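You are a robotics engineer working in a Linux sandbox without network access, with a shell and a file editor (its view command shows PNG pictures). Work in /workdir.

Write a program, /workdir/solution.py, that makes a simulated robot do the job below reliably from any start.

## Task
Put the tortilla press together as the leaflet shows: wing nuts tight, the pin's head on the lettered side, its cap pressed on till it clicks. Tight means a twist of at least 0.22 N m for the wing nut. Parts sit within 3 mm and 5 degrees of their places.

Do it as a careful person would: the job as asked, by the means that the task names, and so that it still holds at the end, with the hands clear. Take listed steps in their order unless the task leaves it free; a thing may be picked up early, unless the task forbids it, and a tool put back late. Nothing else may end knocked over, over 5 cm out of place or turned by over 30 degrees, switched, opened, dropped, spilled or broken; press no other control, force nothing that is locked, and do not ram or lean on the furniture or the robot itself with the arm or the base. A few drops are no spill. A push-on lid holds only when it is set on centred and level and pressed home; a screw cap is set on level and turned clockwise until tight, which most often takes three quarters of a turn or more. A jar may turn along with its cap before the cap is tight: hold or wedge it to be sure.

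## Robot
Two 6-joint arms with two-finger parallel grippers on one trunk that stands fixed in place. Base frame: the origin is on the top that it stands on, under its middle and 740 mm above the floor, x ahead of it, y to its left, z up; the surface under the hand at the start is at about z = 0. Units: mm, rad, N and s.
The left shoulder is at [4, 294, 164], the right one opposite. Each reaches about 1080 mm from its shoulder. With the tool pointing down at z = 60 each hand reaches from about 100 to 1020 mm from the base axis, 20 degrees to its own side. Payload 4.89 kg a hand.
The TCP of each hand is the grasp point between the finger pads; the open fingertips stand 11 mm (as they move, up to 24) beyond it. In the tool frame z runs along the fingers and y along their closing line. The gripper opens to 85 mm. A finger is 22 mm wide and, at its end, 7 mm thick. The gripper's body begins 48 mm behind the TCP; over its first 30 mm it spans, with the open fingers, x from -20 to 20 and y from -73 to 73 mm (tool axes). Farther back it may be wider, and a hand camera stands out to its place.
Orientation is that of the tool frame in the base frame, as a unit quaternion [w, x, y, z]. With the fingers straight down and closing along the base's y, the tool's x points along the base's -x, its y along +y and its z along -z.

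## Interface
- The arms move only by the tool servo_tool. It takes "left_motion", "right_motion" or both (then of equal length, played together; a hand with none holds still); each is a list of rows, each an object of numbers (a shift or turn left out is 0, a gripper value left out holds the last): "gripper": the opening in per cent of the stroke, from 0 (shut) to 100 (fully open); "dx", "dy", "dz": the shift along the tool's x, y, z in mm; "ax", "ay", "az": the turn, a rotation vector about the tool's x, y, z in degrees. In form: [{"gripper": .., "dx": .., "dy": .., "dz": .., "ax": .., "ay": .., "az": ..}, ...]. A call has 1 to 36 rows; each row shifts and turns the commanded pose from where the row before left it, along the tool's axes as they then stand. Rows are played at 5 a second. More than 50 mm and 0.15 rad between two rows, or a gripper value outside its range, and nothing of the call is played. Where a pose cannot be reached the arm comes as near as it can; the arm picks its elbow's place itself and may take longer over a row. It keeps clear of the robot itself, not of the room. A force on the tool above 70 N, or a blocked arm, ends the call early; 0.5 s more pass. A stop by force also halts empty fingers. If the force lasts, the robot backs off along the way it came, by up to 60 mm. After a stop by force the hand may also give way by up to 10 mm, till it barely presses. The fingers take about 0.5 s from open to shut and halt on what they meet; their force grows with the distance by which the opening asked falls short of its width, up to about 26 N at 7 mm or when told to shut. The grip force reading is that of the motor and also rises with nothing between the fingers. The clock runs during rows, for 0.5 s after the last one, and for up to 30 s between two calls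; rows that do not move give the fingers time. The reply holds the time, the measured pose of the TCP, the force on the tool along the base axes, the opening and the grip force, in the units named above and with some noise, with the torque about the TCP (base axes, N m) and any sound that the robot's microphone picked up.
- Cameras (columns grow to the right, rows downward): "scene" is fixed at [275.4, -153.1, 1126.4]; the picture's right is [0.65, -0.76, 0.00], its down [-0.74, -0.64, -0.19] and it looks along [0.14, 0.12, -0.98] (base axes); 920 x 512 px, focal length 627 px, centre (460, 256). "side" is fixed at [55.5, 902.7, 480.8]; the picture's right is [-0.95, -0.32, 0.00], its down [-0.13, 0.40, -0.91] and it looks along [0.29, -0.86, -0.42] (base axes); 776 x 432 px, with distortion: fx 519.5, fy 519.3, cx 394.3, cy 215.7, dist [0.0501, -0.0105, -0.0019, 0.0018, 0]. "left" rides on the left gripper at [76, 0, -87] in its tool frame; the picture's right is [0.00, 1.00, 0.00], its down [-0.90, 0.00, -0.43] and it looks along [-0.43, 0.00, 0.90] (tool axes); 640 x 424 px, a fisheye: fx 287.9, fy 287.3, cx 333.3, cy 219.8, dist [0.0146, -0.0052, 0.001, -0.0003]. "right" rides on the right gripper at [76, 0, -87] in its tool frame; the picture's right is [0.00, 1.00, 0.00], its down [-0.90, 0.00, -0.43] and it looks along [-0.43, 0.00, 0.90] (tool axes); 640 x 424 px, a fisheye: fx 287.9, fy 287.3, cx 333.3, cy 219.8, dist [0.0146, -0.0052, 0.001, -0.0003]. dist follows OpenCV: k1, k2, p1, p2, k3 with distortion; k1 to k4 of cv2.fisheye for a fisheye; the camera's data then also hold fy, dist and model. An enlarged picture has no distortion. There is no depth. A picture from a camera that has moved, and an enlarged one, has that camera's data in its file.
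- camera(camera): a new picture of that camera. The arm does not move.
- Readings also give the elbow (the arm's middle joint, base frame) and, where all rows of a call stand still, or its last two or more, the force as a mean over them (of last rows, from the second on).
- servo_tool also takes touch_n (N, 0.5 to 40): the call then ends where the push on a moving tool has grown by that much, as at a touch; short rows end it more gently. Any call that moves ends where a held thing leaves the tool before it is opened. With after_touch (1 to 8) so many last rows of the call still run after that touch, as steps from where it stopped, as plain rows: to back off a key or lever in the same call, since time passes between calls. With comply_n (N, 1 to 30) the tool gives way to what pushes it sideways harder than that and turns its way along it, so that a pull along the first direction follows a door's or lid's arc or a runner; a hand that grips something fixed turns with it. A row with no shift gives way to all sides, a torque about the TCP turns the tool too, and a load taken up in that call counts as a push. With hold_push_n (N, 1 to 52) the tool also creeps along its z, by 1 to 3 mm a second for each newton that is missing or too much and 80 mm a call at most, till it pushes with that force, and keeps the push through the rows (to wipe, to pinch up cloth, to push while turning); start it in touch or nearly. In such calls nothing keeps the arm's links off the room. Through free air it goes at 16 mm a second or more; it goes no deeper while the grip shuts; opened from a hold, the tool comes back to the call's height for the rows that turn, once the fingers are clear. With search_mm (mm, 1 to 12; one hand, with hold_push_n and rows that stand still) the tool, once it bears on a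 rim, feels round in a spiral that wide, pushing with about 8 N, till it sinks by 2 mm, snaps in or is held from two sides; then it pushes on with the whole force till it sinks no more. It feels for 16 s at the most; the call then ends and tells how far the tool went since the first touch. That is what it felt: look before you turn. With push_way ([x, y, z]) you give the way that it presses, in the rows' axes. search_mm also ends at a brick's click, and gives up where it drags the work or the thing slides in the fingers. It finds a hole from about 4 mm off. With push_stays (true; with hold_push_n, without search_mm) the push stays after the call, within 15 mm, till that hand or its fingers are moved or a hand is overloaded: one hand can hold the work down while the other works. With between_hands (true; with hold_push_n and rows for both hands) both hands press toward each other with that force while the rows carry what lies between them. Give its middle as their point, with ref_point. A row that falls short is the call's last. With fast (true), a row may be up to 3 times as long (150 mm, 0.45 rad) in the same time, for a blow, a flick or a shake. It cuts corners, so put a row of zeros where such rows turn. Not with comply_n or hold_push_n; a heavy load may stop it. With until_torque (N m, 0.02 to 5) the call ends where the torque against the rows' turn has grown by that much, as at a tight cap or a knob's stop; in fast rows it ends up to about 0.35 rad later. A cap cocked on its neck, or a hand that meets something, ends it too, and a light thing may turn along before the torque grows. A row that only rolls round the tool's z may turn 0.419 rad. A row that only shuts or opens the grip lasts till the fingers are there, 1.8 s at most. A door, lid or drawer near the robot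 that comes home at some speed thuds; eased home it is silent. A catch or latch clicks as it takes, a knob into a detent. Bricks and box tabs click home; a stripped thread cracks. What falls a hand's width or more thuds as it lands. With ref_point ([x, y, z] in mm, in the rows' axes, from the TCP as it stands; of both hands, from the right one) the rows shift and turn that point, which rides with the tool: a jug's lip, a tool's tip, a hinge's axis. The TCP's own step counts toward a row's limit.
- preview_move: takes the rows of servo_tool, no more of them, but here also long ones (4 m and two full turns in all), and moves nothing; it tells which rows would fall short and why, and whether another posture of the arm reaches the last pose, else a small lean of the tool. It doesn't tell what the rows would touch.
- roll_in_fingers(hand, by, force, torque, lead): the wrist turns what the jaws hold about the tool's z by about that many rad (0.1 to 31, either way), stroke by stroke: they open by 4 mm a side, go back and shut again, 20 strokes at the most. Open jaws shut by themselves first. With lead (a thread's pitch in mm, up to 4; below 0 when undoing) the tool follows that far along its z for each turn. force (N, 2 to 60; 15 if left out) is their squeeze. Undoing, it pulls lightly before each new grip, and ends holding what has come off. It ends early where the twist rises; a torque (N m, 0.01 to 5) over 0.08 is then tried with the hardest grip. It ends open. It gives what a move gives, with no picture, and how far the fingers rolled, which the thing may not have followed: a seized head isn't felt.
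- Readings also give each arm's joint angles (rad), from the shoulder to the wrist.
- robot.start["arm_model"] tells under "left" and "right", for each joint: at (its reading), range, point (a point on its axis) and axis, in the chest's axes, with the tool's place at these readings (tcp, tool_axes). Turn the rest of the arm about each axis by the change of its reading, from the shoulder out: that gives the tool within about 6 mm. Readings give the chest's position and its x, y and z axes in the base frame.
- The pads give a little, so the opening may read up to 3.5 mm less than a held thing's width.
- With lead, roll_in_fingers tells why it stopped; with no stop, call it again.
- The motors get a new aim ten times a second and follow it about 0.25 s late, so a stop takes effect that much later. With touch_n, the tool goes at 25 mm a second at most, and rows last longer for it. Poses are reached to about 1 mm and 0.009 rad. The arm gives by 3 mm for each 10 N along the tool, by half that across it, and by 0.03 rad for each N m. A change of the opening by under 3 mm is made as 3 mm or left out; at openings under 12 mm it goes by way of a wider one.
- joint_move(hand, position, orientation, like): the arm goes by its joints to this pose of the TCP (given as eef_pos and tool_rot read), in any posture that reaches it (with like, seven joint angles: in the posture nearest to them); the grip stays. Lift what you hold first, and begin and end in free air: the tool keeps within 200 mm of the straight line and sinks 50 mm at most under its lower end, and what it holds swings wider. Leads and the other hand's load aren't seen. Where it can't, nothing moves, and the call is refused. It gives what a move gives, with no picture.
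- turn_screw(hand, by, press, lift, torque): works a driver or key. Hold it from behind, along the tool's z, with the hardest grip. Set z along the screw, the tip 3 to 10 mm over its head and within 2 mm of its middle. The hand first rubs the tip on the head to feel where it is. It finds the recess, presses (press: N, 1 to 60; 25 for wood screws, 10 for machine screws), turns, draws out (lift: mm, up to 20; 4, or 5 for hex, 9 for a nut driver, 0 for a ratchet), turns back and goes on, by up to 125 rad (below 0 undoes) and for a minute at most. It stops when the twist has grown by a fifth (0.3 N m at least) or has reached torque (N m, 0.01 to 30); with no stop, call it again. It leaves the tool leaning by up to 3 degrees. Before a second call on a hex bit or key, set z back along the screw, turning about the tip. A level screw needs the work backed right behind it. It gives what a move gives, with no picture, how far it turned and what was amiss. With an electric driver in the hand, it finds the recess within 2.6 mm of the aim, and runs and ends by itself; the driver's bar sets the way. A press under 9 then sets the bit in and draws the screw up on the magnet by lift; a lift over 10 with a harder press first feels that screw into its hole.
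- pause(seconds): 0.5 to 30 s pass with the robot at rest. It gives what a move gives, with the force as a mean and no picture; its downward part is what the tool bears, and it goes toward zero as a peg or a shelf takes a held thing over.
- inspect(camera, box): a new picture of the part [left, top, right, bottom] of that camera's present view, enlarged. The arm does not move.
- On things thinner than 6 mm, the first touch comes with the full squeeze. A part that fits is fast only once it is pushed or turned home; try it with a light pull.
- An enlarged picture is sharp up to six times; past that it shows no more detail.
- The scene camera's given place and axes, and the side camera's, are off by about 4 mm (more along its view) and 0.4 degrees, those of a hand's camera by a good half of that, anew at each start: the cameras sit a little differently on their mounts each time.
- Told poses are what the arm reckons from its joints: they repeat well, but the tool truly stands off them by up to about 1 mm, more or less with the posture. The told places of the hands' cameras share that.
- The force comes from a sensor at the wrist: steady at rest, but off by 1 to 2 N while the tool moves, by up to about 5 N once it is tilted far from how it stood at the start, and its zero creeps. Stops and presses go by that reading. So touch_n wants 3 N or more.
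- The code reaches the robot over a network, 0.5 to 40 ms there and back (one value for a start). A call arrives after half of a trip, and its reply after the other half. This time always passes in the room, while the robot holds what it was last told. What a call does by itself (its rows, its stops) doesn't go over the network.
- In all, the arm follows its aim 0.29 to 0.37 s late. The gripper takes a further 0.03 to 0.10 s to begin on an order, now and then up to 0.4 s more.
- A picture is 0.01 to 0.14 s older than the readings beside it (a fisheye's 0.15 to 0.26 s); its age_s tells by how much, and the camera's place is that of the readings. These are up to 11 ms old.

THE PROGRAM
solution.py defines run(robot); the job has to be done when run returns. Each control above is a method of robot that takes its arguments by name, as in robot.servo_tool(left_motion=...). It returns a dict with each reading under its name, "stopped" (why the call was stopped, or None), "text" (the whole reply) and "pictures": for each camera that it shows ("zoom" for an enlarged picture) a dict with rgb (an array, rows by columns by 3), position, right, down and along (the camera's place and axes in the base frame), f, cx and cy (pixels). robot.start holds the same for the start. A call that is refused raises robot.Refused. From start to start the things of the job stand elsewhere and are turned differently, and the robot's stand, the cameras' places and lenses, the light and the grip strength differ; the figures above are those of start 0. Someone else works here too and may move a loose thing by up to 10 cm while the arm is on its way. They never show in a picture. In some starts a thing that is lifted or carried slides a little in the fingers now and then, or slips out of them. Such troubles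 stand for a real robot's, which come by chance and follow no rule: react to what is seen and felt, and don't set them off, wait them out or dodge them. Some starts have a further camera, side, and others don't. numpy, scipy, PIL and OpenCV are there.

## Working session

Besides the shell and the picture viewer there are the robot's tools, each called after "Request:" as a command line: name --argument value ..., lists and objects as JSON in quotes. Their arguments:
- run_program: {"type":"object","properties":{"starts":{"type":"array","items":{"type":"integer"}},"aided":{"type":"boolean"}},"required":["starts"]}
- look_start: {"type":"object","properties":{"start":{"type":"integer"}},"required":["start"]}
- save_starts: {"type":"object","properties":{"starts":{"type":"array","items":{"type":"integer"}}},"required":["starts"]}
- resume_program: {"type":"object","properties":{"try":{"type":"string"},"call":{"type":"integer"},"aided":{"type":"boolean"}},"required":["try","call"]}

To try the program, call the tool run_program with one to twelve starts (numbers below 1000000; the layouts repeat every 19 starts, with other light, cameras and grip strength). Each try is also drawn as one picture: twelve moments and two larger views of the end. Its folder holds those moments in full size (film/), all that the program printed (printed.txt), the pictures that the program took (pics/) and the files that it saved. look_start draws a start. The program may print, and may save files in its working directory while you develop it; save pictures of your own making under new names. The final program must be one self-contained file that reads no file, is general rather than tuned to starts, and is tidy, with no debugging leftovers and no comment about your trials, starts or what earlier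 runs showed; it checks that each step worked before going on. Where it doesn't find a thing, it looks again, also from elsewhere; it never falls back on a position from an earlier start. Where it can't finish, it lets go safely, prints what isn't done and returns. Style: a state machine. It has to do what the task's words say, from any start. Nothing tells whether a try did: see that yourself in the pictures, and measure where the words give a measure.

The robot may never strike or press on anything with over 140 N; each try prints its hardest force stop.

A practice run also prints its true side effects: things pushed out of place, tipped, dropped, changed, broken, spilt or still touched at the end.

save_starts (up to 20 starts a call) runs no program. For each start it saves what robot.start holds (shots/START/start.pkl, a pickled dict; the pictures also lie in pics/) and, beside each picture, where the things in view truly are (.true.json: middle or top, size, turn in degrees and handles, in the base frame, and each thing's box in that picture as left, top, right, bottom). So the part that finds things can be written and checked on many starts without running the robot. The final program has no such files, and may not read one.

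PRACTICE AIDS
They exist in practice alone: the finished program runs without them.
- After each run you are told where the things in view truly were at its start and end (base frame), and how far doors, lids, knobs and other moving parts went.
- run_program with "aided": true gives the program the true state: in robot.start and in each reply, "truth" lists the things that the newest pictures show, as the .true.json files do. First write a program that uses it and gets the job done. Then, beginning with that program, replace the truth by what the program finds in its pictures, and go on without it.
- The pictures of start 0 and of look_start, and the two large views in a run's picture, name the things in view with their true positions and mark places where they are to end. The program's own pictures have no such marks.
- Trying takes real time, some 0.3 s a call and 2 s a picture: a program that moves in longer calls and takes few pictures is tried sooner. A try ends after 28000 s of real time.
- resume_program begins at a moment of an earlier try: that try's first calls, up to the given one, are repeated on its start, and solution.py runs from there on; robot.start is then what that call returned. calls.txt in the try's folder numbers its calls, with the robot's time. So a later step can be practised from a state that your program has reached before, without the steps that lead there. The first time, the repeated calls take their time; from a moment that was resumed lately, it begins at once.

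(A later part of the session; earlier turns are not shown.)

```bash
cd /workdir; wc -l src/*.py; ls dev; ls runs | tail -15
```

```text
   218 src/a_geom.py
   153 src/b_shapes.py
   224 src/c_vision.py
    87 src/d_kin.py
    81 src/e_room.py
   275 src/f_arm.py
    61 src/g_eyes.py
   278 src/h_find.py
   214 src/i_grip.py
    97 src/j_places.py
   275 src/k_skills.py
   382 src/l_job.py
  2345 total
brief.sh
build.sh
calls.py
e1.py
e2.py
ex1.py
ex2.py
ex3.py
ex4.py
ex_base.py
fake.py
harness.py
lib.py
m1.py
m2.py
m3.py
m4.py
m5.py
m6.py
m7.py
meas.py
mk.py
mont.py
near.py
par.pkl
par.sh
par2.pkl
show.py
sub.py
t1.py
t10.py
t11.py
t12.py
t13.py
t14.py
t15.py
t16.py
t17.py
t18.py
t19.py
t2.py
t20.py
t21.py
t22.py
t23.py
t24.py
t25.py
t26.py
t27.py
t28.py
t29.py
t3.py
t30.py
t31.py
t32.py
t4.py
t5.py
t6.py
t7.py
t8.py
t9.py
truth.py
w.sh
x1.py
x2.py
x3.py
032_start32
032_start33
032_start36
032_start37
033_start21
034_start40
034_start42
034_start43
034_start44
034_start45
034_start46
034_start47
034_start49
034_start50
034_start52
```

```bash
cd /workdir; cat src/i_grip.py src/j_places.py
```

```text
# ---------------------------------------------------------------- choosing a grip

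ANY_TILT = range(-180, 180, 15)
STEEPEST = 66.0
LIFT = 45.0
# The turns that leave a part as it is.
TWINS = {"plate": [frame()], "block": [frame()], "nut": spins(Z, 180), "lever": spins(X, 180),
         "washer": spins(Z, 15) + [turn(X, 180) @ spin for spin in spins(Z, 15)],
         "pin": spins(Z, 15), "cap": spins(Z, 15)}


class Grip:
    """A way to hold a part: the tool's pose in the part's frame, and the point between the pads."""

    def __init__(self, tool, point, width, cost):
        self.tool, self.point, self.width, self.cost = tool, np.array(point, float), width, cost


def pinches(point, camera, approach, width, pads, tilts=(0,), best_tilt=0, cost=0.0, flip_cost=0.0):
    """Grips about a point, tilted about the closing line. Pads are (aside, how far the tips reach beyond it)."""
    square = frame(point, np.column_stack([camera, np.cross(approach, camera), approach]))
    return [Grip(square @ turn(Z, flip) @ turn(Y, tilt) @ shift(aside, 0, reach - fingertip(width)), point, width,
                 cost + flip_cost * bool(flip) + abs(tilt - best_tilt) / 25 + 0.7 * rank)
            for flip in (0, 180) for tilt in tilts for rank, (aside, reach) in enumerate(pads)]


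GRIPS = {
    "plate": pinches((BAR_X, 0, 40), Y, -Z, 24, [(0, 15)]),
    "block": (pinches((BLOCK_HOLE, 0, 0), X, -Z, 24, [(0, 6), (0, 1)], ANY_TILT, flip_cost=0.5)
              + pinches((0, 0, 0), Y, -Z, 52, [(0, 5), (0, 1), (4, 2), (-4, 2)], ANY_TILT, cost=2)),
    "washer": (pinches((0, 0, 0), X, -Z, 20, [(0, 2.6)], flip_cost=0.1)
               + pinches((0, 0, 0), X, -Z, 20, [(9.3, 3.3), (11.4, 1.8)], (62,), 62, cost=2, flip_cost=0.1)
               + pinches((0, 0, 0), X, -Z, 20, [(6, 4), (8.5, 3)], range(15, 91, 15), cost=2, flip_cost=0.1)),
    "nut": (pinches((0, 0, 5), X, -Z, 14, [(0, 2), (4, 2), (-4, 2)], ANY_TILT)
            + pinches((0, 0, 14.3), Y, -Z, 36, [(0, 7), (0, 4), (0, 2), (6, 4), (-6, 4), (7, 3), (-7, 3)], ANY_TILT, cost=1)
            + pinches((0, 0, 14), X, -Z, 4, [(0, 3.5)], cost=2)),
    "lever": [grip for x, cost in ((65, 0), (100, 3), (140, 4), (180, 6))
              for grip in pinches((x, 0, 0), -X, -Z, 22, [(0, 6), (0, 2)], range(-45, 46, 15), cost=cost, flip_cost=2)],
    "pin": pinches((0, 0, 8), Z, X, 22, [(-4, 4), (-6, 3), (0, 5)], range(-45, 46, 15), 45, flip_cost=3),
    "cap": pinches((0, 0, 8), X, -Z, 20, [(3, 4), (0, 4), (-3, 4), (6, 4), (-6, 4), (5, 2), (-5, 2), (0, 1.5)],
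                   range(0, 181, 15), 60, flip_cost=0.1) + pinches((0, 0, 8), X, -Z, 20, [(-3, 4), (-6, 4), (-5, 2)],
                                                                   range(-165, 0, 15), -60, cost=1),
}


def levelled(kind, pose):
    """A round part's pose, spun so that its y lies level."""
    across = carry(inverse(frame(rotation=pose[:3, :3])), np.cross(Z, pose[:3, 2]))
    return pose @ turn(Z, heading(across) - 90) if len(TWINS[kind]) > 2 else pose


def approach_way(tool):
    """The steepest way down that keeps a thing between the open fingers."""
    return unit(tool[2, 1] * tool[:3, 1] - Z)


def awkwardness(arm, tool):
    """How little a tool pose is liked, for its lean and the posture that it takes."""
    if -tool[2, 2] < np.cos(np.radians(STEEPEST)) or (joints := arm.linkage.solve(tool)) is None:
        return np.inf
    reach = np.linalg.norm(tool[:2, 3] - arm.linkage.foot[:2])
    return ((angle(tool[:3, 2], -Z) / 40) ** 2 + 3 * abs(tool[2, 1]) + abs(reach - 450) / 250
            + (joints[5] / 2.6) ** 4 + (np.cos(joints[4]) / 0.75) ** 4)


def leeway(arm, tools, opening, ignore=(), others=None):
    """The hand's least gap to anything at these poses; below zero where the arm cannot pass through them."""
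    postures = [arm.reaches(tool, others, with_hand=False, width=opening) for tool in tools]
    if any(joints is None for joints in postures) or np.abs(np.diff(postures, axis=0)).max(initial=0) > 1.2:
        return -1.0
    return min(arm.room.hand_distance(tool, opening, ignore) for tool in tools)


def tightness(room_left):
    return 4 / (min(room_left, 6) + 0.3) if room_left > 0.25 else np.inf


class Stance:
    """Where a hand takes or sets a part, and how wide it opens there."""

    def __init__(self, cost, part, tool, opening):
        self.cost, self.part, self.tool, self.opening = cost, part, tool, opening


def least_cost(arm, grip, poses):
    return min((awkwardness(arm, pose @ grip.tool) for pose in poses), default=np.inf) + tightness(np.inf)


def best_stance(arm, grip, poses, rate, limit):
    """The best stance with this grip on a part at any of the poses, if one costs less than the limit.

    Rate gives the further cost and the opening for a tool pose.
    """
    rated = [(awkwardness(arm, pose @ grip.tool), pose) for pose in poses]
    best = None
    for cost, pose in sorted(rated, key=lambda entry: entry[0]):
        if cost + tightness(np.inf) >= limit:
            break
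        extra, opening = rate(arm, grip, pose @ grip.tool)
        if cost + extra < limit:
            limit = cost + extra
            best = Stance(limit, pose, pose @ grip.tool, opening)
    return best


def rate_taking(arm, grip, tool):
    path = [moved(tool, -back * approach_way(tool)) for back in (0, 10, 22, LIFT)]
    if arm.overhead(path[-1], width=grip.width + 14) is None:
        return np.inf, 0
    return min((cost + tightness(leeway(arm, path, grip.width + more)), grip.width + more)
               for more, cost in ((14, 0), (7, 1), (4, 3)))


def lies_of(thing):
    return [levelled(thing.kind, thing.pose) @ twin for twin in TWINS[thing.kind]]


class Plan:
    """How a part gets from where it lies to a pose: which arm, with which grip."""

    def __init__(self, arm, grip, take, put):
        self.arm, self.grip, self.take, self.put = arm, grip, take, put

    def passable(self, thing):
        """Whether the arm has a free way between the two stances with the thing in its fingers."""
        arm, lifted = self.arm, moved(self.take.tool, -LIFT * approach_way(self.take.tool))
        arm.load, arm.hold = thing, inverse(self.grip.tool)
        poses = arm.way_between(lifted, arm.linkage.solve(lifted), self.put.tool)
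        arm.load = None
        return poses is not None


def plan_move(thing, holds, lies, rate_lying, goals, rate_goal):
    """The best plan that takes the thing from one of the lies to one of the goals, or None.

    The holds to choose from are pairs of an arm and a grip.
    """
    options = []
    for arm, grip in holds:
        taking = least_cost(arm, grip, lies)
        if taking < np.inf:
            putting = least_cost(arm, grip, goals)
            options.append((grip.cost + taking + putting, putting, arm, grip))
    best, limit = None, 60.0
    for floor, putting_floor, arm, grip in sorted(options, key=lambda option: option[0]):
        if floor >= limit:
            break
        take = best_stance(arm, grip, lies, rate_lying, limit - grip.cost - putting_floor)
        put = take and best_stance(arm, grip, goals, rate_goal, limit - grip.cost - take.cost)
        if put and Plan(arm, grip, take, put).passable(thing):
            best, limit = Plan(arm, grip, take, put), grip.cost + take.cost + put.cost - 0.2
    return best


# ---------------------------------------------------------------- setting a part down to take it anew

# The rolls at which a part may be let go of, the handiest first; it rights itself from a slight one.
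# An unhandy roll comes with the one that the part is to be brought to next.
RESTS = {"plate": {0: None}, "lever": {0: None}, "washer": {0: None, 30: None}, "pin": {95.5: None},
         "block": {0: None, 15: None, -15: None, 90: 15, -90: -15}, "nut": {0: None, 20: None, 114: 20},
         "cap": {0: None, 90: None}}


def free_spots(arms, thing):
    """A few level places for the thing, with room about them and in easy reach."""
    room = arms[0].room
    standing = np.vstack([carry(other.pose, other.shape.skin[other.shape.skin[:, 2] > BOARD_TOP + 1]
                                if other.kind in BOARDS else other.shape.skin)
                          for other in room.things if other is not thing])[:, :2]
    spots = []
    for x, y in product(range(170, 601, 25), range(-475, 476, 25)):
        around = min(np.linalg.norm(standing - (x, y), axis=1).min(),
                     room.wall_distance(np.array([[x, y, 30, 120]]))) - thing.shape.radius
        reach = min(np.linalg.norm(arm.linkage.foot[:2] - (x, y)) for arm in arms)
        if around > 15:
            way = np.linalg.norm(thing.middle[:2] - (x, y))
            spots.append((abs(reach - 450) / 3 + way / 12 - min(around, 70), x, y))
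    chosen = []
    for _, x, y in sorted(spots):
        if len(chosen) < 4 and all(np.linalg.norm(other[:2] - (x, y)) > 70 for other in chosen):
            heights = [room.height(point, [thing]) for point in circle(thing.shape.radius + 6, (x, y), 8)]
            if np.ptp(heights) < 1 and heights[0] < BASE_TOP - 5:
                chosen.append(np.array([x, y, heights[0]]))
    return chosen


def resting_poses(thing, spots, roll):
    lie = levelled(thing.kind, turn(X, roll)) @ shift(*-thing.shape.centre)
    lie = moved(lie, -Z * carry(lie, thing.shape.corners)[:, 2].min())
    return [frame(spot) @ spin @ lie @ twin for spot in spots for spin in spins(Z, 30)
            for twin in TWINS[thing.kind] if len(TWINS[thing.kind]) < 3 or abs(twin[0, 0]) > 0.99]


def rate_resting(thing):
    def rate(arm, grip, tool):
        path = [moved(tool, rise * Z) for rise in (0, 20, 45)]
        return tightness(leeway(arm, path, grip.width + 8, [thing])), grip.width + 8
    return rate


def plan_rest(arms, holds, thing):
    """The best plan to set the thing down on a free spot, in the handiest way that it can be."""
    spots, rate = free_spots(arms, thing), rate_resting(thing)
    for roll, then in RESTS[thing.kind].items():
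        goals = resting_poses(thing, spots, roll)
        if then is not None:
            onward = plan_move(thing, holds, goals, rate, resting_poses(thing, spots, then), rate)
            goals = [onward.take.part] if onward else []
        plan = plan_move(thing, holds, lies_of(thing), rate_taking, goals, rate)
        if plan:
            return plan
    return None


# ---------------------------------------------------------------- the places in the press

# For each part, in mm along its way in: the stretch over which it may meet the press, how far before that it
# hovers to be lined up, and how far short of its place the hand may stay.
ENTRIES = {"plate": (6, 6, 6), "block": (36, 24, 2.2), "washer": (12, 24, 7), "nut": (10, 24, 8),
           "lever": (32, 24, 2.2), "pin": (75, 8, 2.2), "cap": (12, 8, 6)}
STROKE_TURN, STROKE_OPENING = 180.0, 46.0


class Place:
    """Where a part goes and the way it comes in, in the base's frame.

    Its key point (in its own frame) has to line up with the landmark, a piece of the base seen at the sight points.
    """

    def __init__(self, name, kind, pose, way, key, landmark, sights):
        self.name, self.kind, self.pose, self.way = name, kind, pose, way
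        self.key, self.landmark, self.sights = np.array(key, float), landmark, np.array(sights, float)
        self.entry, self.hover, self.slack = ENTRIES[kind]
        self.twins = spins(Z, 15) if kind == "nut" else TWINS[kind]
        self.thing = None


def press_places():
    """The places in the leaflet's order."""
    tips = {side: (STUD_X, side * STUD_Y, STUD_TOP) for side in SIDES}
    names = {1: "plain", -1: "lettered"}
    places = [Place("top plate", "plate", shift(AXLE_X, 0, BASE_TOP), -Z, (0, 0, 9),
                    Shape([stud_solid(side) for side in SIDES], spacing=0.5), list(tips.values()))]
    for kind, title, x, z, key in (("block", "bearing block", STUD_X - BLOCK_HOLE, BASE_TOP + 12, (BLOCK_HOLE, 0, -12)),
                                   ("washer", "washer", STUD_X, BLOCK_TOP + 1, (0, 0, 0)),
                                   ("nut", "wing nut", STUD_X, BLOCK_TOP + 2, (0, 0, 0))):
        places += [Place(f"{title} on the {names[side]} side", kind, shift(x, side * STUD_Y, z), -Z, key,
                         STUDS[side], [tips[side]]) for side in SIDES]
    pivot, lying = shift(PIVOT_X, 0, PIVOT_Z), turn(X, -90)
    return places + [
        Place("lever", "lever", pivot, -Z, (0, 0, 0), POST, [(PIVOT_X, 0, 112)]),
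        Place("lever pin", "pin", pivot @ lying @ shift(z=-POST_HALF - PIN_HEAD), Y, (0, 0, PIN_LENGTH), POST,
              [(PIVOT_X, -POST_HALF - 7, PIVOT_Z + 5)]),
        Place("pin cap", "cap", pivot @ lying @ shift(z=POST_HALF + 1), -Y, (0, 0, 0), POST,
              [(PIVOT_X, POST_HALF + 7, PIVOT_Z + 5)])]


def placing_path(place, tool, way):
    """The tool poses that putting a part in its place passes through, the last one first."""
    if place.kind == "washer":
        tool = moved(tool, -3 * way)
    path = [moved(tool, -back * way) for back in (0, place.entry / 2, place.entry + 3, place.entry + place.hover)]
    if place.kind == "nut":
        return [moved(tool, 3 * Z) @ turn(Z, degrees) for degrees in np.linspace(STROKE_TURN + 10, 20, 6)] + path[1:]
    return [moved(tool, 25 * Z)] + path if abs(way[2]) < 0.5 else path


def backing_tools(head):
    """Poses in which shut fingers bear on the pin's head, whose face has this pose."""
    tools = []
    for spin, flip, tilt in product(spins(Z, 20), SIDES, (0, 20, 40, 60)):
        contact = np.array([11 * flip, 0, fingertip(0) - (0 if tilt else 9)])
        square = frame(rotation=np.column_stack([flip * Z, -flip * Y, X]))
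        tools.append(head @ spin @ square @ turn(Y, flip * tilt) @ shift(*-contact))
    return tools


def backing(arm, pin, partner_tools):
    """The handiest pose for backing the pin while the other hand is at those poses, with its cost."""
    head = levelled("pin", pin.pose)
    others = np.vstack([arm.partner.body(arm.partner.linkage.solve(tool)) for tool in partner_tools])
    for cost, tool in sorted(((awkwardness(arm, tool), tool) for tool in backing_tools(head)),
                             key=lambda option: option[0])[:24]:
        path = [moved(tool, back * head[:3, 2]) for back in (6, 0, -12)]
        if (cost < np.inf and leeway(arm, path, 0, [pin], others) > 1.5
                and arm.overhead(path[-1], others, 0) is not None):
            return cost, tool
    return np.inf, None


def rate_placing(place, room, thing):
    way = room.first("base").pose[:3, :3] @ place.way

    def rate(arm, grip, tool):
        path = placing_path(place, tool, way)
        openings = ((STROKE_OPENING, 0),) if place.kind == "nut" else ((grip.width + 9, 0), (grip.width + 4, 1))
        if arm.overhead(path[-1], width=grip.width) is None:
            return np.inf, 0
        cost, opening = min((extra + tightness(leeway(arm, path, opening, [thing])), opening)
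                            for opening, extra in openings)
        if place.kind == "cap" and cost < np.inf:
            cost += backing(arm.partner, room.first("pin"), [moved(tool, 5 * way), path[-1]])[0]
        return cost, opening
    return rate


def fit_for_placing(kind, grip):
    """A nut has to be held square to be turned."""
    return kind != "nut" or (grip.tool[2, 2] < -0.99 and np.linalg.norm(inverse(grip.tool)[:2, 3]) < 3.8)
```

```bash
cd /workdir; cat src/k_skills.py
```

```text
# ---------------------------------------------------------------- looking closely

# Where to look at a part, as points in its frame and the size round them.
DETAILS = {"plate": [((0, 52, 9), 70), ((0, -52, 9), 70), ((BAR_X, 0, 30), 170)],
           "lever": [((10, 0, 0), 80), ((70, 0, 0), 110)], "pin": [((0, 0, 15), 60), ((0, 0, 70), 70)]}


def details(thing):
    whole = [(thing.shape.centre, 2 * thing.shape.radius + 24)]
    return [(carry(thing.pose, point), size) for point, size in DETAILS.get(thing.kind, whole)]


def best_fit(thing, starts, views, reach, spread):
    """The best fit of the thing near any of the start poses: (support, pose)."""
    fits = []
    for start in starts:
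        for pose in (start, slide(thing.shape, [start], views, reach, thing)[0]):
            pose = fit_small(thing.kind, pose, views, (3, 2, 1.2, 0.7), thing, spread)
            fits.append((support(thing.shape, pose, views, thing, 0.6), pose))
    return max(fits, key=lambda fit: fit[0])


def best_lie(thing, views):
    """The best fit of a small thing in any of the ways that it may lie: (support, pose)."""
    fits = [identify(thing.kind, lies, views, thing.middle, (13, 13, 8), 0.9, thing)[0] for lies in LIES[thing.kind]]
    return max(fits, key=lambda fit: fit[0])


def examine(arm, thing):
    """Look closely at how a loose thing lies. Gives the share of its edges that the pictures bear out."""
    if thing.kind == "plate":
        views = look_twice(arm, thing.middle, 270, thing=thing)
        share, pose = best_fit(thing, [thing.pose], views, (10, 10, 10), (4, 4, 4, 2, 2, 3))
    elif thing.kind == "lever":
        aslant = Z + 0.7 * thing.pose[:3, 1] * np.sign(thing.pose[0, 1])
        views = [look(arm, carry(thing.pose, (x, 0, 12)), 110, way, thing=thing)
                 for x, way in ((20, Z), (20, aslant), (218, aslant), (218, Z))]
        middle = shift(*thing.shape.centre)
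        starts = [thing.pose @ middle @ spin @ turn(X, roll) @ inverse(middle)
                  for spin in spins(Z, 180) for roll in (0, 8, -8)]
        share, pose = best_fit(thing, starts, views, (8, 8, 10), (4, 4, 4, 6, 6, 3))
    else:
        size = 2 * thing.shape.radius + 40
        views = look_twice(arm, thing.middle, size, thing=thing)
        share, pose = best_lie(thing, views)
        if share < SURE[thing.kind] + 0.1:
            across = unit(np.cross(Z, views[1].pose[:3, 3] - views[0].pose[:3, 3]))
            views.append(look(arm, thing.middle, size, Z + 0.6 * across, thing=thing))
            share, pose = best_lie(thing, views)
    if share > SURE[thing.kind]:
        flat = shift(*pose[:2, 3], arm.room.height(pose[:3, 3]) + 1)
        lies_flat = thing.kind == "washer" and abs(pose[2, 2]) > 0.99 and gap(pose, flat)[0] < 2.5
        thing.pose, thing.examined = flat if lies_flat else pose, True
        for board in arm.room.things:
            if board.kind in BOARDS and thing.shape.radius < 30:
                board.pose = refine([(board.shape, view) for view in views], board.pose, frame(thing.middle),
                                    (0.3, 0.3, 0.1, 0.01, 0.01, 0.05), (3, 2, 1.2), board)
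    return share


def confirm(arm, thing):
    """From just above, see that the thing still lies where it was, and sharpen its pose."""
    views = [arm.zoom(point, size + 10) for point, size in details(thing)]
    share, pose = best_fit(thing, [thing.pose], views, (4, 4, 0), (3, 3, 0.1, 0.2, 0.2, 3))
    if share < SURE[thing.kind] - 0.1:
        raise Mishap(f"the {thing.kind} is no longer where it was seen")
    thing.pose = pose


def measure_hold(arm, grip):
    """See how the load sits between the fingers, where it may have slid or swung."""
    load = arm.load
    views = [arm.zoom(point, size) for point, size in details(load)]
    sights, pinch = [(load.shape, view) for view in views], shift(*carry(inverse(grip.tool), grip.point))
    pivot, round_sided = arm.pose @ pinch, load.kind in ("washer", "nut", "cap")

    def fit(start, spread):
        pose = refine(sights, start, pivot, spread, (3, 2, 1.2, 0.7, 0.5), load, load.pose)
        return support(load.shape, pose, views, load, 0.5), pose

    share, pose = fit(load.pose, (2, 0.2, 0.25, 0.5, 1, 1))
    if share < SURE[load.kind] + 0.1:
        starts = [pivot @ turn(Y, swing) @ shift(aside, 0, out) @ turn(X, roll) @ inverse(pivot) @ load.pose
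                  for swing in (0, 4, -4, 10, -10, 20, -20, 35, -35) for aside in (0, 4, -4) for out in (0, 4)
                  for roll in ((0, 10, -10) if round_sided else (0,))]
        starts.sort(key=lambda start: -support(load.shape, start, views, load, 1.5))
        spread = (3, 0.3, 3, 8, 12, 8) if round_sided else (4, 0.3, 4, 1, 12, 2)
        looser = max((fit(start, spread) for start in starts[:10]), key=lambda entry: entry[0])
        share, pose = looser if looser[0] > share + 0.06 else (share, pose)
    if share < SURE[load.kind] - 0.2 or abs(arm.width - arm.held_width) > 3:
        raise Mishap(f"the {load.kind} does not sit in the fingers as it should")
    arm.hold, load.pose = inverse(arm.pose) @ pose, pose


def locate_base(base, place, views):
    """The base's pose, most closely at the landmark of this place; None where that does not show."""
    pivot = base.pose @ shift(*place.sights.mean(0))
    rough = slide(base.shape, [base.pose], views, (9, 9, 2), base)[0]
    rough = refine([(base.shape, view) for view in views], rough, pivot, (3, 3, 1, 0.01, 0.01, 0.5), (3, 2, 1.2), base)
    spread = (1, 1, 1, 0.01, 0.01, 0.5 if len(place.sights) > 1 else 0.01)
    fits = []
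    for start in (base.pose, rough):
        pose = slide(place.landmark, [start], views, (2.4, 2.4, 2.4), base, 0.3)[0]
        pose = refine([(place.landmark, view) for view in views], pose, pivot, spread, (0.8, 0.5, 0.4), base)
        fits.append((support(place.landmark, pose, views, base, 0.35), pose))
    share, pose = max(fits, key=lambda fit: fit[0])
    return pose if share > 0.45 else None


def misplacement(place, base, pose):
    """By how many mm and degrees a part at this pose is off its place."""
    target, centre = base.pose @ place.pose, SHAPES[place.kind].centre
    distance = max(np.linalg.norm(carry(target, point) - carry(pose, point)) for point in (centre, (0, 0, 0)))
    if len(place.twins) > 2:
        return distance, min(angle(pose[:3, 2], (target @ twin)[:3, 2]) for twin in place.twins)
    return distance, min(gap(pose, target @ twin)[1] for twin in place.twins)


# ---------------------------------------------------------------- taking and letting go

def shortfall(arm, goal, way):
    return float((goal[:3, 3] - arm.pose[:3, 3]) @ way)


def lower(arm, goal, way, force=5.0, beyond=0.0):
    """Go along the way to the goal, or till a touch. Gives the mm by which the hand stayed short."""
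    touched = arm.feel(way * (shortfall(arm, goal, way) + beyond), force)
    short = shortfall(arm, goal, way)
    if touched:
        arm.glide(moved(arm.pose, -0.5 * way))
    return short


def feel_round(arm, goal, way):
    """With the load on a rim, feel for the hole and push it in. Gives the mm by which the hand stayed short."""
    arm.call([{}, {}], hold_push_n=9, search_mm=3, push_way=(way @ arm.pose[:3, :3]).tolist())
    astray = np.linalg.norm(np.cross(goal[:3, 3] - arm.pose[:3, 3], way))
    return shortfall(arm, goal, way) if astray < 4.5 and abs(arm.width - arm.held_width) < 1.5 else np.inf


def take(arm, thing, grip, stance):
    """Grip the thing and lift it."""
    spin = inverse(thing.pose) @ stance.part
    way = approach_way(stance.tool)
    arm.open(max(stance.opening, 44))
    arm.travel(moved(stance.tool, -LIFT * way))
    confirm(arm, thing)
    stance.part = thing.pose @ spin
    tool = stance.part @ grip.tool
    # A washer that lies flat is nipped with the corners of the pads, which rest on what it lies on.
    grazing = thing.kind == "washer" and arm.room.hand_distance(tool, grip.width, [thing]) < 1
    arm.open(min(stance.opening, grip.width + 6) if grazing else stance.opening)
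    arm.settle(moved(tool, -22 * way), carry(inverse(grip.tool), grip.point), way, 0.4 if grazing else 0.6)
    if grazing:
        arm.feel(way * (shortfall(arm, tool, way) + 3.5), 3.5)
    else:
        lower(arm, tool, way)
    if shortfall(arm, tool, way) > 3:
        raise Trouble(f"the fingers met something on their way to the {thing.kind}")
    arm.shut((grip.width + 0.5, grip.width - 3.2) if thing.kind == "washer" else ())
    if not max(grip.width - 4.5, 0.8) < arm.width < grip.width + 3:
        raise Trouble(f"the fingers did not close on the {thing.kind}")
    astray = twist(untwist(inverse(arm.pose) @ tool) * (1, 0, 1, 0, 1, 0))
    arm.load, arm.hold, arm.held_width = thing, astray @ inverse(grip.tool), arm.width
    arm.follow(between(arm.pose, moved(arm.pose, -10 * way), 3) + [moved(arm.pose, -back * way) for back in (20, 32, LIFT)])
    measure_hold(arm, grip)


def release(arm, opening=0.0):
    """Open the fingers and draw the hand away."""
    way = approach_way(arm.pose)
    arm.load = None
    arm.open(max(opening, arm.width + 6))
    arm.follow([moved(arm.pose, -back * way) for back in (4, 10, 20, 32, LIFT)])


def set_down(arm, stance):
    """Put the load down where the stance has it, however it now sits in the fingers."""
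    thing = arm.load
    tool = moved(stance.tool, carry(stance.part, thing.shape.centre) - carry(stance.tool @ arm.hold, thing.shape.centre))
    if max(gap(arm.pose, moved(tool, 25 * Z)) / np.array([30, 5])) < 1:
        arm.glide(moved(tool, 25 * Z))
    else:
        arm.travel(moved(tool, 25 * Z))
    lower(arm, tool, -Z, 3.5, 2.0)
    release(arm, stance.opening)
    thing.examined = False


# ---------------------------------------------------------------- fastening

NUT_TORQUE = 0.33
HUB_GRIP_HEIGHT = 29.5
PITCH = 1.0
CAP_FORCE = 32.0
GIVE = 0.22


def start_thread(arm):
    """Give the nut on the stud's tip half a turn. Tells whether the thread then holds it against a light pull."""
    down = -arm.pose[2, :3]
    row = dict(zip(("ax", "ay", "az"), (down * STROKE_TURN / 24).tolist()))
    reply = arm.call([row] * 24 + [{}] * 2, hold_push_n=3, push_way=down.tolist(), until_torque=0.2,
                     ref_point=arm.hold[:3, 3].tolist())
    pushing = arm.force[2]
    arm.glide(moved(arm.pose, 3.4 * Z), 1.2)
    holds = pushing - arm.force[2] > 5
    print("thread", pushing, arm.force, reply["stopped"])
    arm.glide(moved(arm.pose, -2.2 * Z))
    return holds and not reply["stopped"]


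def regrip_nut(arm, point, back):
    """Let go of the nut, roll back by so many degrees, and grip it across its hub with the TCP at the point.

    Gives the twist that the wrist reads with nothing in the fingers.
    """
    count = int(back // 23) + 1
    arm.call([{"gripper": 100 * STROKE_OPENING / STROKE}, {}] + [{"az": -back / count}] * count + [{}] * 2)
    idle, square = arm.torque[2], upright(point, heading(-arm.pose[:3, 0]))
    distance, degrees = gap(arm.pose, square)
    rows = rows_through(arm.pose, between(arm.pose, square)) + [{}] * 2 if distance > 0.8 or degrees > 1 else []
    arm.call(rows + [{"gripper": 0}, {}])
    if arm.width < 0.8:
        raise Trouble("the wing nut has come off the stud")
    return idle


def screw_down(arm, seat):
    """Turn the started nut, stroke by stroke, and its last degrees in small steps. Tells whether it got tight
    on its seat.
    """
    nut, arm.load = arm.load, None
    back = (heading(nut.pose[:3, 0]) - heading(-arm.pose[:3, 0]) - 10) % 180 + 10
    height, left, snug = nut.pose[2, 3] - seat[2], 0.0, False
    for _ in range(60):
        if left < 3:
            idle = regrip_nut(arm, seat + (max(height, 0) + HUB_GRIP_HEIGHT) * Z, back)
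            left, back = left + back, STROKE_TURN
        before, count = heading(arm.pose[:3, 0]), int(left // 15) + 1
        if snug:
            reply = arm.call([{"az": 4}, {}, {}])
        else:
            reply = arm.call([{"az": left / count}] * count + [{}], until_torque=0.1)
        turned = (before - heading(arm.pose[:3, 0]) + 30) % 360 - 30
        left, height = left - turned, height - PITCH * turned / 360
        print("stroke", snug, round(left), round(height, 1), arm.pose[:3, 3] - seat, arm.force, round(arm.torque[2] - idle, 2), arm.width)
        if snug and arm.torque[2] - idle > NUT_TORQUE:
            return abs(height) < 2.5
        snug = bool(reply["stopped"]) or arm.torque[2] - idle > 0.08
    return False


def press_together(arm, goal, way):
    """Push the held cap along the way while the other hand pushes back as hard. Tells whether it clicked."""
    hands, ways = (arm, arm.partner), (way, -way)

    def push_with(force):
        steps = [np.clip(GIVE * (force - push), -8, 2) for push in pushes]
        rows = [rows_through(hand.pose, [moved(hand.pose, step * along)]) + [{}] * 3
                for hand, step, along in zip(hands, steps, ways)]
        heard = str(arm.call(*rows).get("heard"))
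        return "snap" in heard or "click" in heard

    clicked = False
    for _ in range(40):
        pushes = [(hand.idle_force - hand.force) @ along for hand, along in zip(hands, ways)]
        print("press", np.array(pushes), shortfall(arm, goal, way), arm.partner.pose[:3, 3] @ way)
        if clicked or min(pushes) > CAP_FORCE or shortfall(arm, goal, way) < -7:
            break
        clicked = push_with(max(min(pushes), 0) + 4.5)
    push_with(0)
    return clicked
```

```bash
cd /workdir; cat src/l_job.py
```

```text
# ---------------------------------------------------------------- the job

PARKED = {"left": upright((346, 420, 450)), "right": upright((346, -380, 450))}
STATIONS = {"right": (-200, 0, -380), "left": (220, 420)}
STATION_SHIFTS = ((0, 0, 0), (50, 75, 0), (-40, -70, -30))
FIXTURES = ("base", "leaflet", *BOARDS)
LARGE = ("base", "plate", *BOARDS, "leaflet", "lever")
LARGE_SUPPORT = 0.35
PLACE_MM, PLACE_DEGREES = 2.8, 4.8
MOST_SETBACKS, MOST_MISSES, MOST_STAGINGS = 12, 3, 6


class Job:
    """The state machine. Each state is a method that returns the next one, or None at the end."""

    def __init__(self, robot):
        self.robot, self.room = robot, Room()
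        self.arms = [Arm(robot, name, self.room) for name in PARKED]
        self.arms[0].partner, self.arms[1].partner = self.arms[::-1]
        self.places = press_places()
        self.place = self.thing = self.plan = self.twin = None
        self.sights, self.ruled_out, self.strikes = [], [], Counter()
        self.ready = self.staging = False
        self.surveys = self.setbacks = self.misses = self.stagings = 0

    def run(self):
        state = self.get_ready
        while state:
            try:
                state = state()
            except (Trouble, self.robot.Refused) as trouble:
                print(f"setback: {trouble}")
                self.setbacks += 1
                if self.plan:
                    self.strikes[self.plan.arm, self.plan.grip] += 1 if isinstance(trouble, Mishap) else 2
                state = (self.recover if self.setbacks <= MOST_SETBACKS
                         else self.give_up if self.setbacks == MOST_SETBACKS + 1 else self.report)

    # What the states share

    @property
    def base(self):
        return self.room.first("base")

    @property
    def way(self):
        return self.base.pose[:3, :3] @ self.place.way

    @property
    def placed(self):
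        return [place.thing for place in self.places if place.thing]

    def goal(self, back):
        """The tool pose that has the load so far back from its place, along its way in."""
        return moved(self.base.pose @ self.place.pose @ self.twin @ inverse(self.plan.arm.hold), -back * self.way)

    def move_base(self, pose):
        change = pose @ inverse(self.base.pose)
        for thing in self.placed + [self.base]:
            thing.pose = change @ thing.pose

    def park(self, arm):
        pose = arm.free_near(PARKED[arm.name])
        if gap(arm.pose, pose)[0] > 10:
            arm.travel(pose)

    def use(self, arm):
        self.park(arm.partner)
        return arm

    def arm_near(self, thing):
        for arm in sorted(self.arms, key=lambda arm: np.linalg.norm(arm.linkage.foot[:2] - thing.middle[:2])):
            if any(True for _ in viewpoints(self.use(arm), thing.middle, 160, Z, 0, arm.joints, thing)):
                return arm
        raise Trouble(f"neither hand has a sight of the {thing.kind}")

    def holds(self, thing):
        """The pairs of an arm and a grip for the thing, less those that have led to a trouble or two mishaps."""
        return [hold for hold in product(self.arms, GRIPS[thing.kind]) if self.strikes[hold] < 2]

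    def neighbours(self, thing, distance):
        return [other for other in self.room.things if other.kind in WANTED and other not in (thing, *self.placed)
                and thing.shape.distance(carry(inverse(thing.pose), [other.middle]), other.shape.radius) < distance]

    def take_sights(self, arm, near):
        """Look at the landmark of the place from two sides."""
        self.sights = []
        for point in carry(self.base.pose, self.place.sights):
            if abs(self.way[2]) > 0.5:
                self.sights += look_twice(arm, point, 90, near)
            else:
                self.sights += [look(arm, point, 90, Z - slope * self.way, near=near) for slope in (0.15, 1.0)]

    def relocate_base(self, views):
        pose = locate_base(self.base, self.place, views)
        if pose is None:
            raise Trouble("the base is not where it was seen")
        self.move_base(pose)

    def goals(self, place):
        return [self.base.pose @ place.pose @ twin for twin in place.twins]

    def suit_hold(self, arm):
        """Where the load has slid in the fingers, choose anew how the hand stands at the place."""
        plan, kind = self.plan, self.thing.kind
        distance, degrees = gap(inverse(plan.put.part) @ plan.put.tool @ arm.hold, frame())
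        if distance > 1.5 or degrees > 2.5:
            grip = Grip(inverse(arm.hold), plan.grip.point, plan.grip.width, 0.0)
            worth_retaking = kind == "washer" and degrees > 6 and self.setbacks < 2
            stance = fit_for_placing(kind, grip) and not worth_retaking and best_stance(
                arm, grip, self.goals(self.place), rate_placing(self.place, self.room, self.thing), 60)
            if not stance:
                raise Mishap(f"the {kind} has slid too far in the fingers")
            plan.put, self.twin = stance, inverse(self.base.pose @ self.place.pose) @ stance.part

    def count_miss(self):
        self.misses += 1
        if self.misses >= MOST_MISSES:
            raise Trouble(f"the {self.place.name} does not go in")

    def sits_right(self, pose):
        distance, degrees = misplacement(self.place, self.base, pose)
        print("verify", self.place.name, round(distance, 1), round(degrees, 1), untwist(inverse(self.base.pose @ self.place.pose) @ pose)[:3])
        return distance < PLACE_MM and degrees < PLACE_DEGREES

    # Finding the things

    def get_ready(self):
        left, right = self.arms
        self.room.things[:] = [Thing("unseen", frame())]
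        reach = beads(np.vstack([left.body(), right.body()]))
        self.park(left)
        right.travel(upright((346, STATIONS["right"][0], 450)))
        for arm in self.arms:
            calibrate(arm)
        picture = self.robot.camera(camera="right")["pictures"]["right"]
        # Where the table shows no edge, a wall may stand just beyond the room that the arms took up.
        self.room.right = -(table_edge(picture, right.eye(), -Y, np.arange(200, 660, 8.0)[:, None] * X)
                            or np.max(reach[:, 3] - reach[:, 1]) + 60)
        self.room.front = (table_edge(picture, right.eye(), X, np.arange(-560, -240, 6.0)[:, None] * Y)
                           or np.max(reach[:, 3] + reach[:, 0]) + 30)
        self.ready = True
        return self.survey

    def survey(self):
        room, views = self.room, []
        for arm in self.arms[::-1]:
            self.use(arm).open()
            for y in STATIONS[arm.name]:
                arm.travel(arm.free_near(moved(upright((346, y, 450)), STATION_SHIFTS[self.surveys % len(STATION_SHIFTS)])))
                views.append(arm.picture((203, 0, 463, 258)))
        self.surveys += 1
        small = [thing for thing in room.things if thing.kind in WANTED and thing not in self.placed + [self.thing]]
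        room.things[:] = [thing for thing in room.things if thing in self.placed or thing.kind in LARGE]
        for kind in LARGE:
            known = room.first(kind)
            if known in self.placed or (known and allowed(kind, known.middle, self.ruled_out)
                                        and still_there(known, views, LARGE_SUPPORT)):
                continue
            room.things[:] = [thing for thing in room.things if thing is not known]
            share, pose = find_leaflet(views, room) if kind == "leaflet" else find_flat(kind, views, room, self.ruled_out)
            if known and kind in FIXTURES:
                room.things.append(known)
                if share > LARGE_SUPPORT and kind == "base":
                    self.move_base(pose)
                elif share > LARGE_SUPPORT:
                    known.pose = pose
            elif share > LARGE_SUPPORT:
                room.things.append(Thing(kind, pose))
        show_room(views, room)
        room.things += [Thing(thing.kind, thing.pose) for thing in small
                        if still_there(thing, views, 0.75 * SURE[thing.kind])]
        find_small(views, room, self.ruled_out)
        if self.surveys < len(STATION_SHIFTS) and not all(map(room.first, FIXTURES)):
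            return self.survey
        return self.choose

    # Bringing a part to the press

    def choose(self):
        self.plan = None
        self.place = next((place for place in self.places if not place.thing), None)
        if self.place is None:
            return self.finish
        loose = [thing for thing in self.room.all(self.place.kind) if thing not in self.placed]
        if not loose or not self.base:
            self.ruled_out.clear()
            raise Trouble(f"the {self.place.kind if self.base else 'base'} was not found")
        self.thing = loose[self.setbacks // 2 % len(loose)]
        return self.inspect

    def inspect(self):
        thing = self.thing
        self.ruled_out.append((thing.kind, thing.middle))
        arm = self.arm_near(thing)
        arm.open()
        if examine(arm, thing) < SURE[thing.kind]:
            raise Trouble(f"a close look does not show the {thing.kind}")
        self.ruled_out.pop()
        for other in self.neighbours(thing, 25) if thing.kind in WANTED else []:
            if not other.examined:
                examine(arm, other)
        return self.make_plan

    def make_plan(self):
        """Plan the part's way to its place; failing that, to a handier spot, or a neighbour's out of the way."""
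        for arm in self.arms:
            self.park(arm)
        thing, place = self.thing, self.place
        self.plan = plan_move(thing, [hold for hold in self.holds(thing) if fit_for_placing(thing.kind, hold[1])],
                              lies_of(thing), rate_taking, self.goals(place), rate_placing(place, self.room, thing))
        self.staging = self.plan is None
        if not self.staging:
            return self.sight_place
        self.stagings += 1
        for other in [thing] + self.neighbours(thing, 40) if self.stagings <= MOST_STAGINGS else []:
            self.plan = plan_rest(self.arms, self.holds(other), other)
            if self.plan:
                self.thing = other
                return self.pick
        self.strikes.clear()
        raise Trouble(f"no way to take the {thing.kind}")

    def sight_place(self):
        arm = self.plan.arm
        self.twin = inverse(self.base.pose @ self.place.pose) @ self.plan.put.part
        arm.open()
        self.take_sights(arm, arm.linkage.solve(self.plan.put.tool))
        self.relocate_base(self.sights)
        return self.pick

    def pick(self):
        take(self.plan.arm, self.thing, self.plan.grip, self.plan.take)
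        if self.staging:
            return self.stage
        self.misses = 0
        self.suit_hold(self.plan.arm)
        return self.align

    def stage(self):
        set_down(self.plan.arm, self.plan.put)
        self.strikes.clear()
        return self.choose

    def align(self):
        arm, place = self.plan.arm, self.place
        arm.travel(self.goal(place.entry + place.hover))
        measure_hold(arm, self.plan.grip)
        self.suit_hold(arm)
        if gap(arm.pose, self.goal(place.entry + place.hover))[1] > 6:
            self.count_miss()
            return self.align
        views = [arm.zoom(point, 50) for point in carry(self.base.pose, place.sights)]
        self.relocate_base(self.sights + views)
        return self.back_pin if place.kind == "cap" else self.insert

    def back_pin(self):
        arm = self.plan.arm
        tool = backing(arm.partner, self.room.first("pin"), [self.goal(-5), arm.pose])[1]
        if tool is None:
            raise Trouble("the other hand has no room to back the pin")
        arm.partner.shut()
        arm.partner.travel(moved(tool, 12 * self.way))
        arm.partner.tare()
        if abs(lower(arm.partner, tool, -self.way, 3.5, 8)) > 7:
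            raise Trouble("the other hand did not meet the pin's head")
        return self.insert

    def insert(self):
        arm, place = self.plan.arm, self.place
        arm.settle(self.goal(place.entry + 3), carry(arm.hold, place.key), self.way)
        arm.tare()
        short = lower(arm, self.goal(0), self.way, 4 if place.kind in ("washer", "nut", "cap") else 7, 1.5)
        print("short", short)
        if short > place.slack and place.kind not in ("plate", "lever", "cap"):
            short = feel_round(arm, self.goal(0), self.way)
            print("short after search", short)
        if short > place.slack:
            return self.back_out
        return {"nut": self.screw, "cap": self.press}.get(place.kind, self.let_go)

    def back_out(self):
        arm, place = self.plan.arm, self.place
        arm.glide(moved(arm.pose, self.way * shortfall(arm, self.goal(place.entry + place.hover), self.way)), 5)
        if place.kind == "cap":
            arm.partner.glide(moved(arm.partner.pose, 12 * self.way), 4)
        self.count_miss()
        if self.thing.kind in WANTED:
            self.take_sights(self.use(arm), arm.joints)
            self.relocate_base(self.sights)
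        return self.align

    def screw(self):
        arm, seat = self.plan.arm, (self.base.pose @ self.place.pose)[:3, 3]
        if not start_thread(arm):
            return self.back_out
        tight = screw_down(arm, seat)
        self.thing.pose = frame(seat) @ turn(Z, heading(arm.pose[:3, 0]))
        release(arm, STROKE_OPENING)
        return self.tick_off if tight else self.finish

    def press(self):
        arm = self.plan.arm
        if not press_together(arm, self.goal(0), self.way):
            return self.back_out
        arm.load = None
        arm.open(self.plan.put.opening)
        # The pin has some play along its axis: slide its head home.
        arm.partner.feel(-4 * self.way, 3.5, 1.0)
        arm.partner.glide(moved(arm.partner.pose, 12 * self.way), 4)
        return self.let_go

    def let_go(self):
        release(self.plan.arm, self.plan.put.opening)
        self.thing.pose = self.base.pose @ self.place.pose @ self.twin
        return self.verify

    def verify(self):
        arm, place, thing = self.use(self.plan.arm), self.place, self.thing
        arm.open()
        self.take_sights(arm, arm.joints)
        pose = locate_base(self.base, place, self.sights)
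        if pose is not None:
            self.move_base(pose)
        thing.pose = self.base.pose @ place.pose @ self.twin
        share, pose = best_fit(thing, [thing.pose], self.sights, (3, 3, 0), (3, 3, 0.7, 1, 1, 5))
        print("   share", round(share, 2))
        if share > SURE[thing.kind] - 0.1 and self.sits_right(pose):
            thing.pose = pose
            return self.tick_off
        if examine(arm, thing) < SURE[thing.kind]:
            raise Trouble(f"the {place.name} is not at its place")
        if self.sits_right(thing.pose):
            return self.tick_off
        self.setbacks += 1
        return self.make_plan if self.setbacks < MOST_SETBACKS and place.kind not in ("pin", "cap") else self.finish

    def tick_off(self):
        self.place.thing = self.thing
        self.setbacks = self.stagings = 0
        self.ruled_out, self.strikes = [], Counter()
        return self.choose

    # Ending a step that went wrong, and the job

    def recover(self):
        """Put back what a hand holds, and draw both hands away."""
        for arm in self.arms:
            if arm.load:
                set_down(arm, self.plan.take)
            elif arm.reaches(arm.pose) is None:
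                release(arm)
        if self.setbacks >= MOST_SETBACKS:
            return self.finish
        return self.survey if self.ready else self.get_ready

    def give_up(self):
        """Set down what a hand holds right where it is."""
        for arm in self.arms:
            if arm.load:
                lowest = carry(arm.load.pose, arm.load.shape.corners)[:, 2].min()
                lower(arm, moved(arm.pose, -lowest * Z), -Z, 3.5, 2.0)
                release(arm)
        return self.finish

    def finish(self):
        self.setbacks = max(self.setbacks, MOST_SETBACKS)
        for arm in self.arms:
            self.park(arm)
        return self.report

    def report(self):
        for place in self.places:
            if not place.thing:
                print(f"not done: the {place.name}")
        return None


def run(robot):
    Job(robot).run()
```

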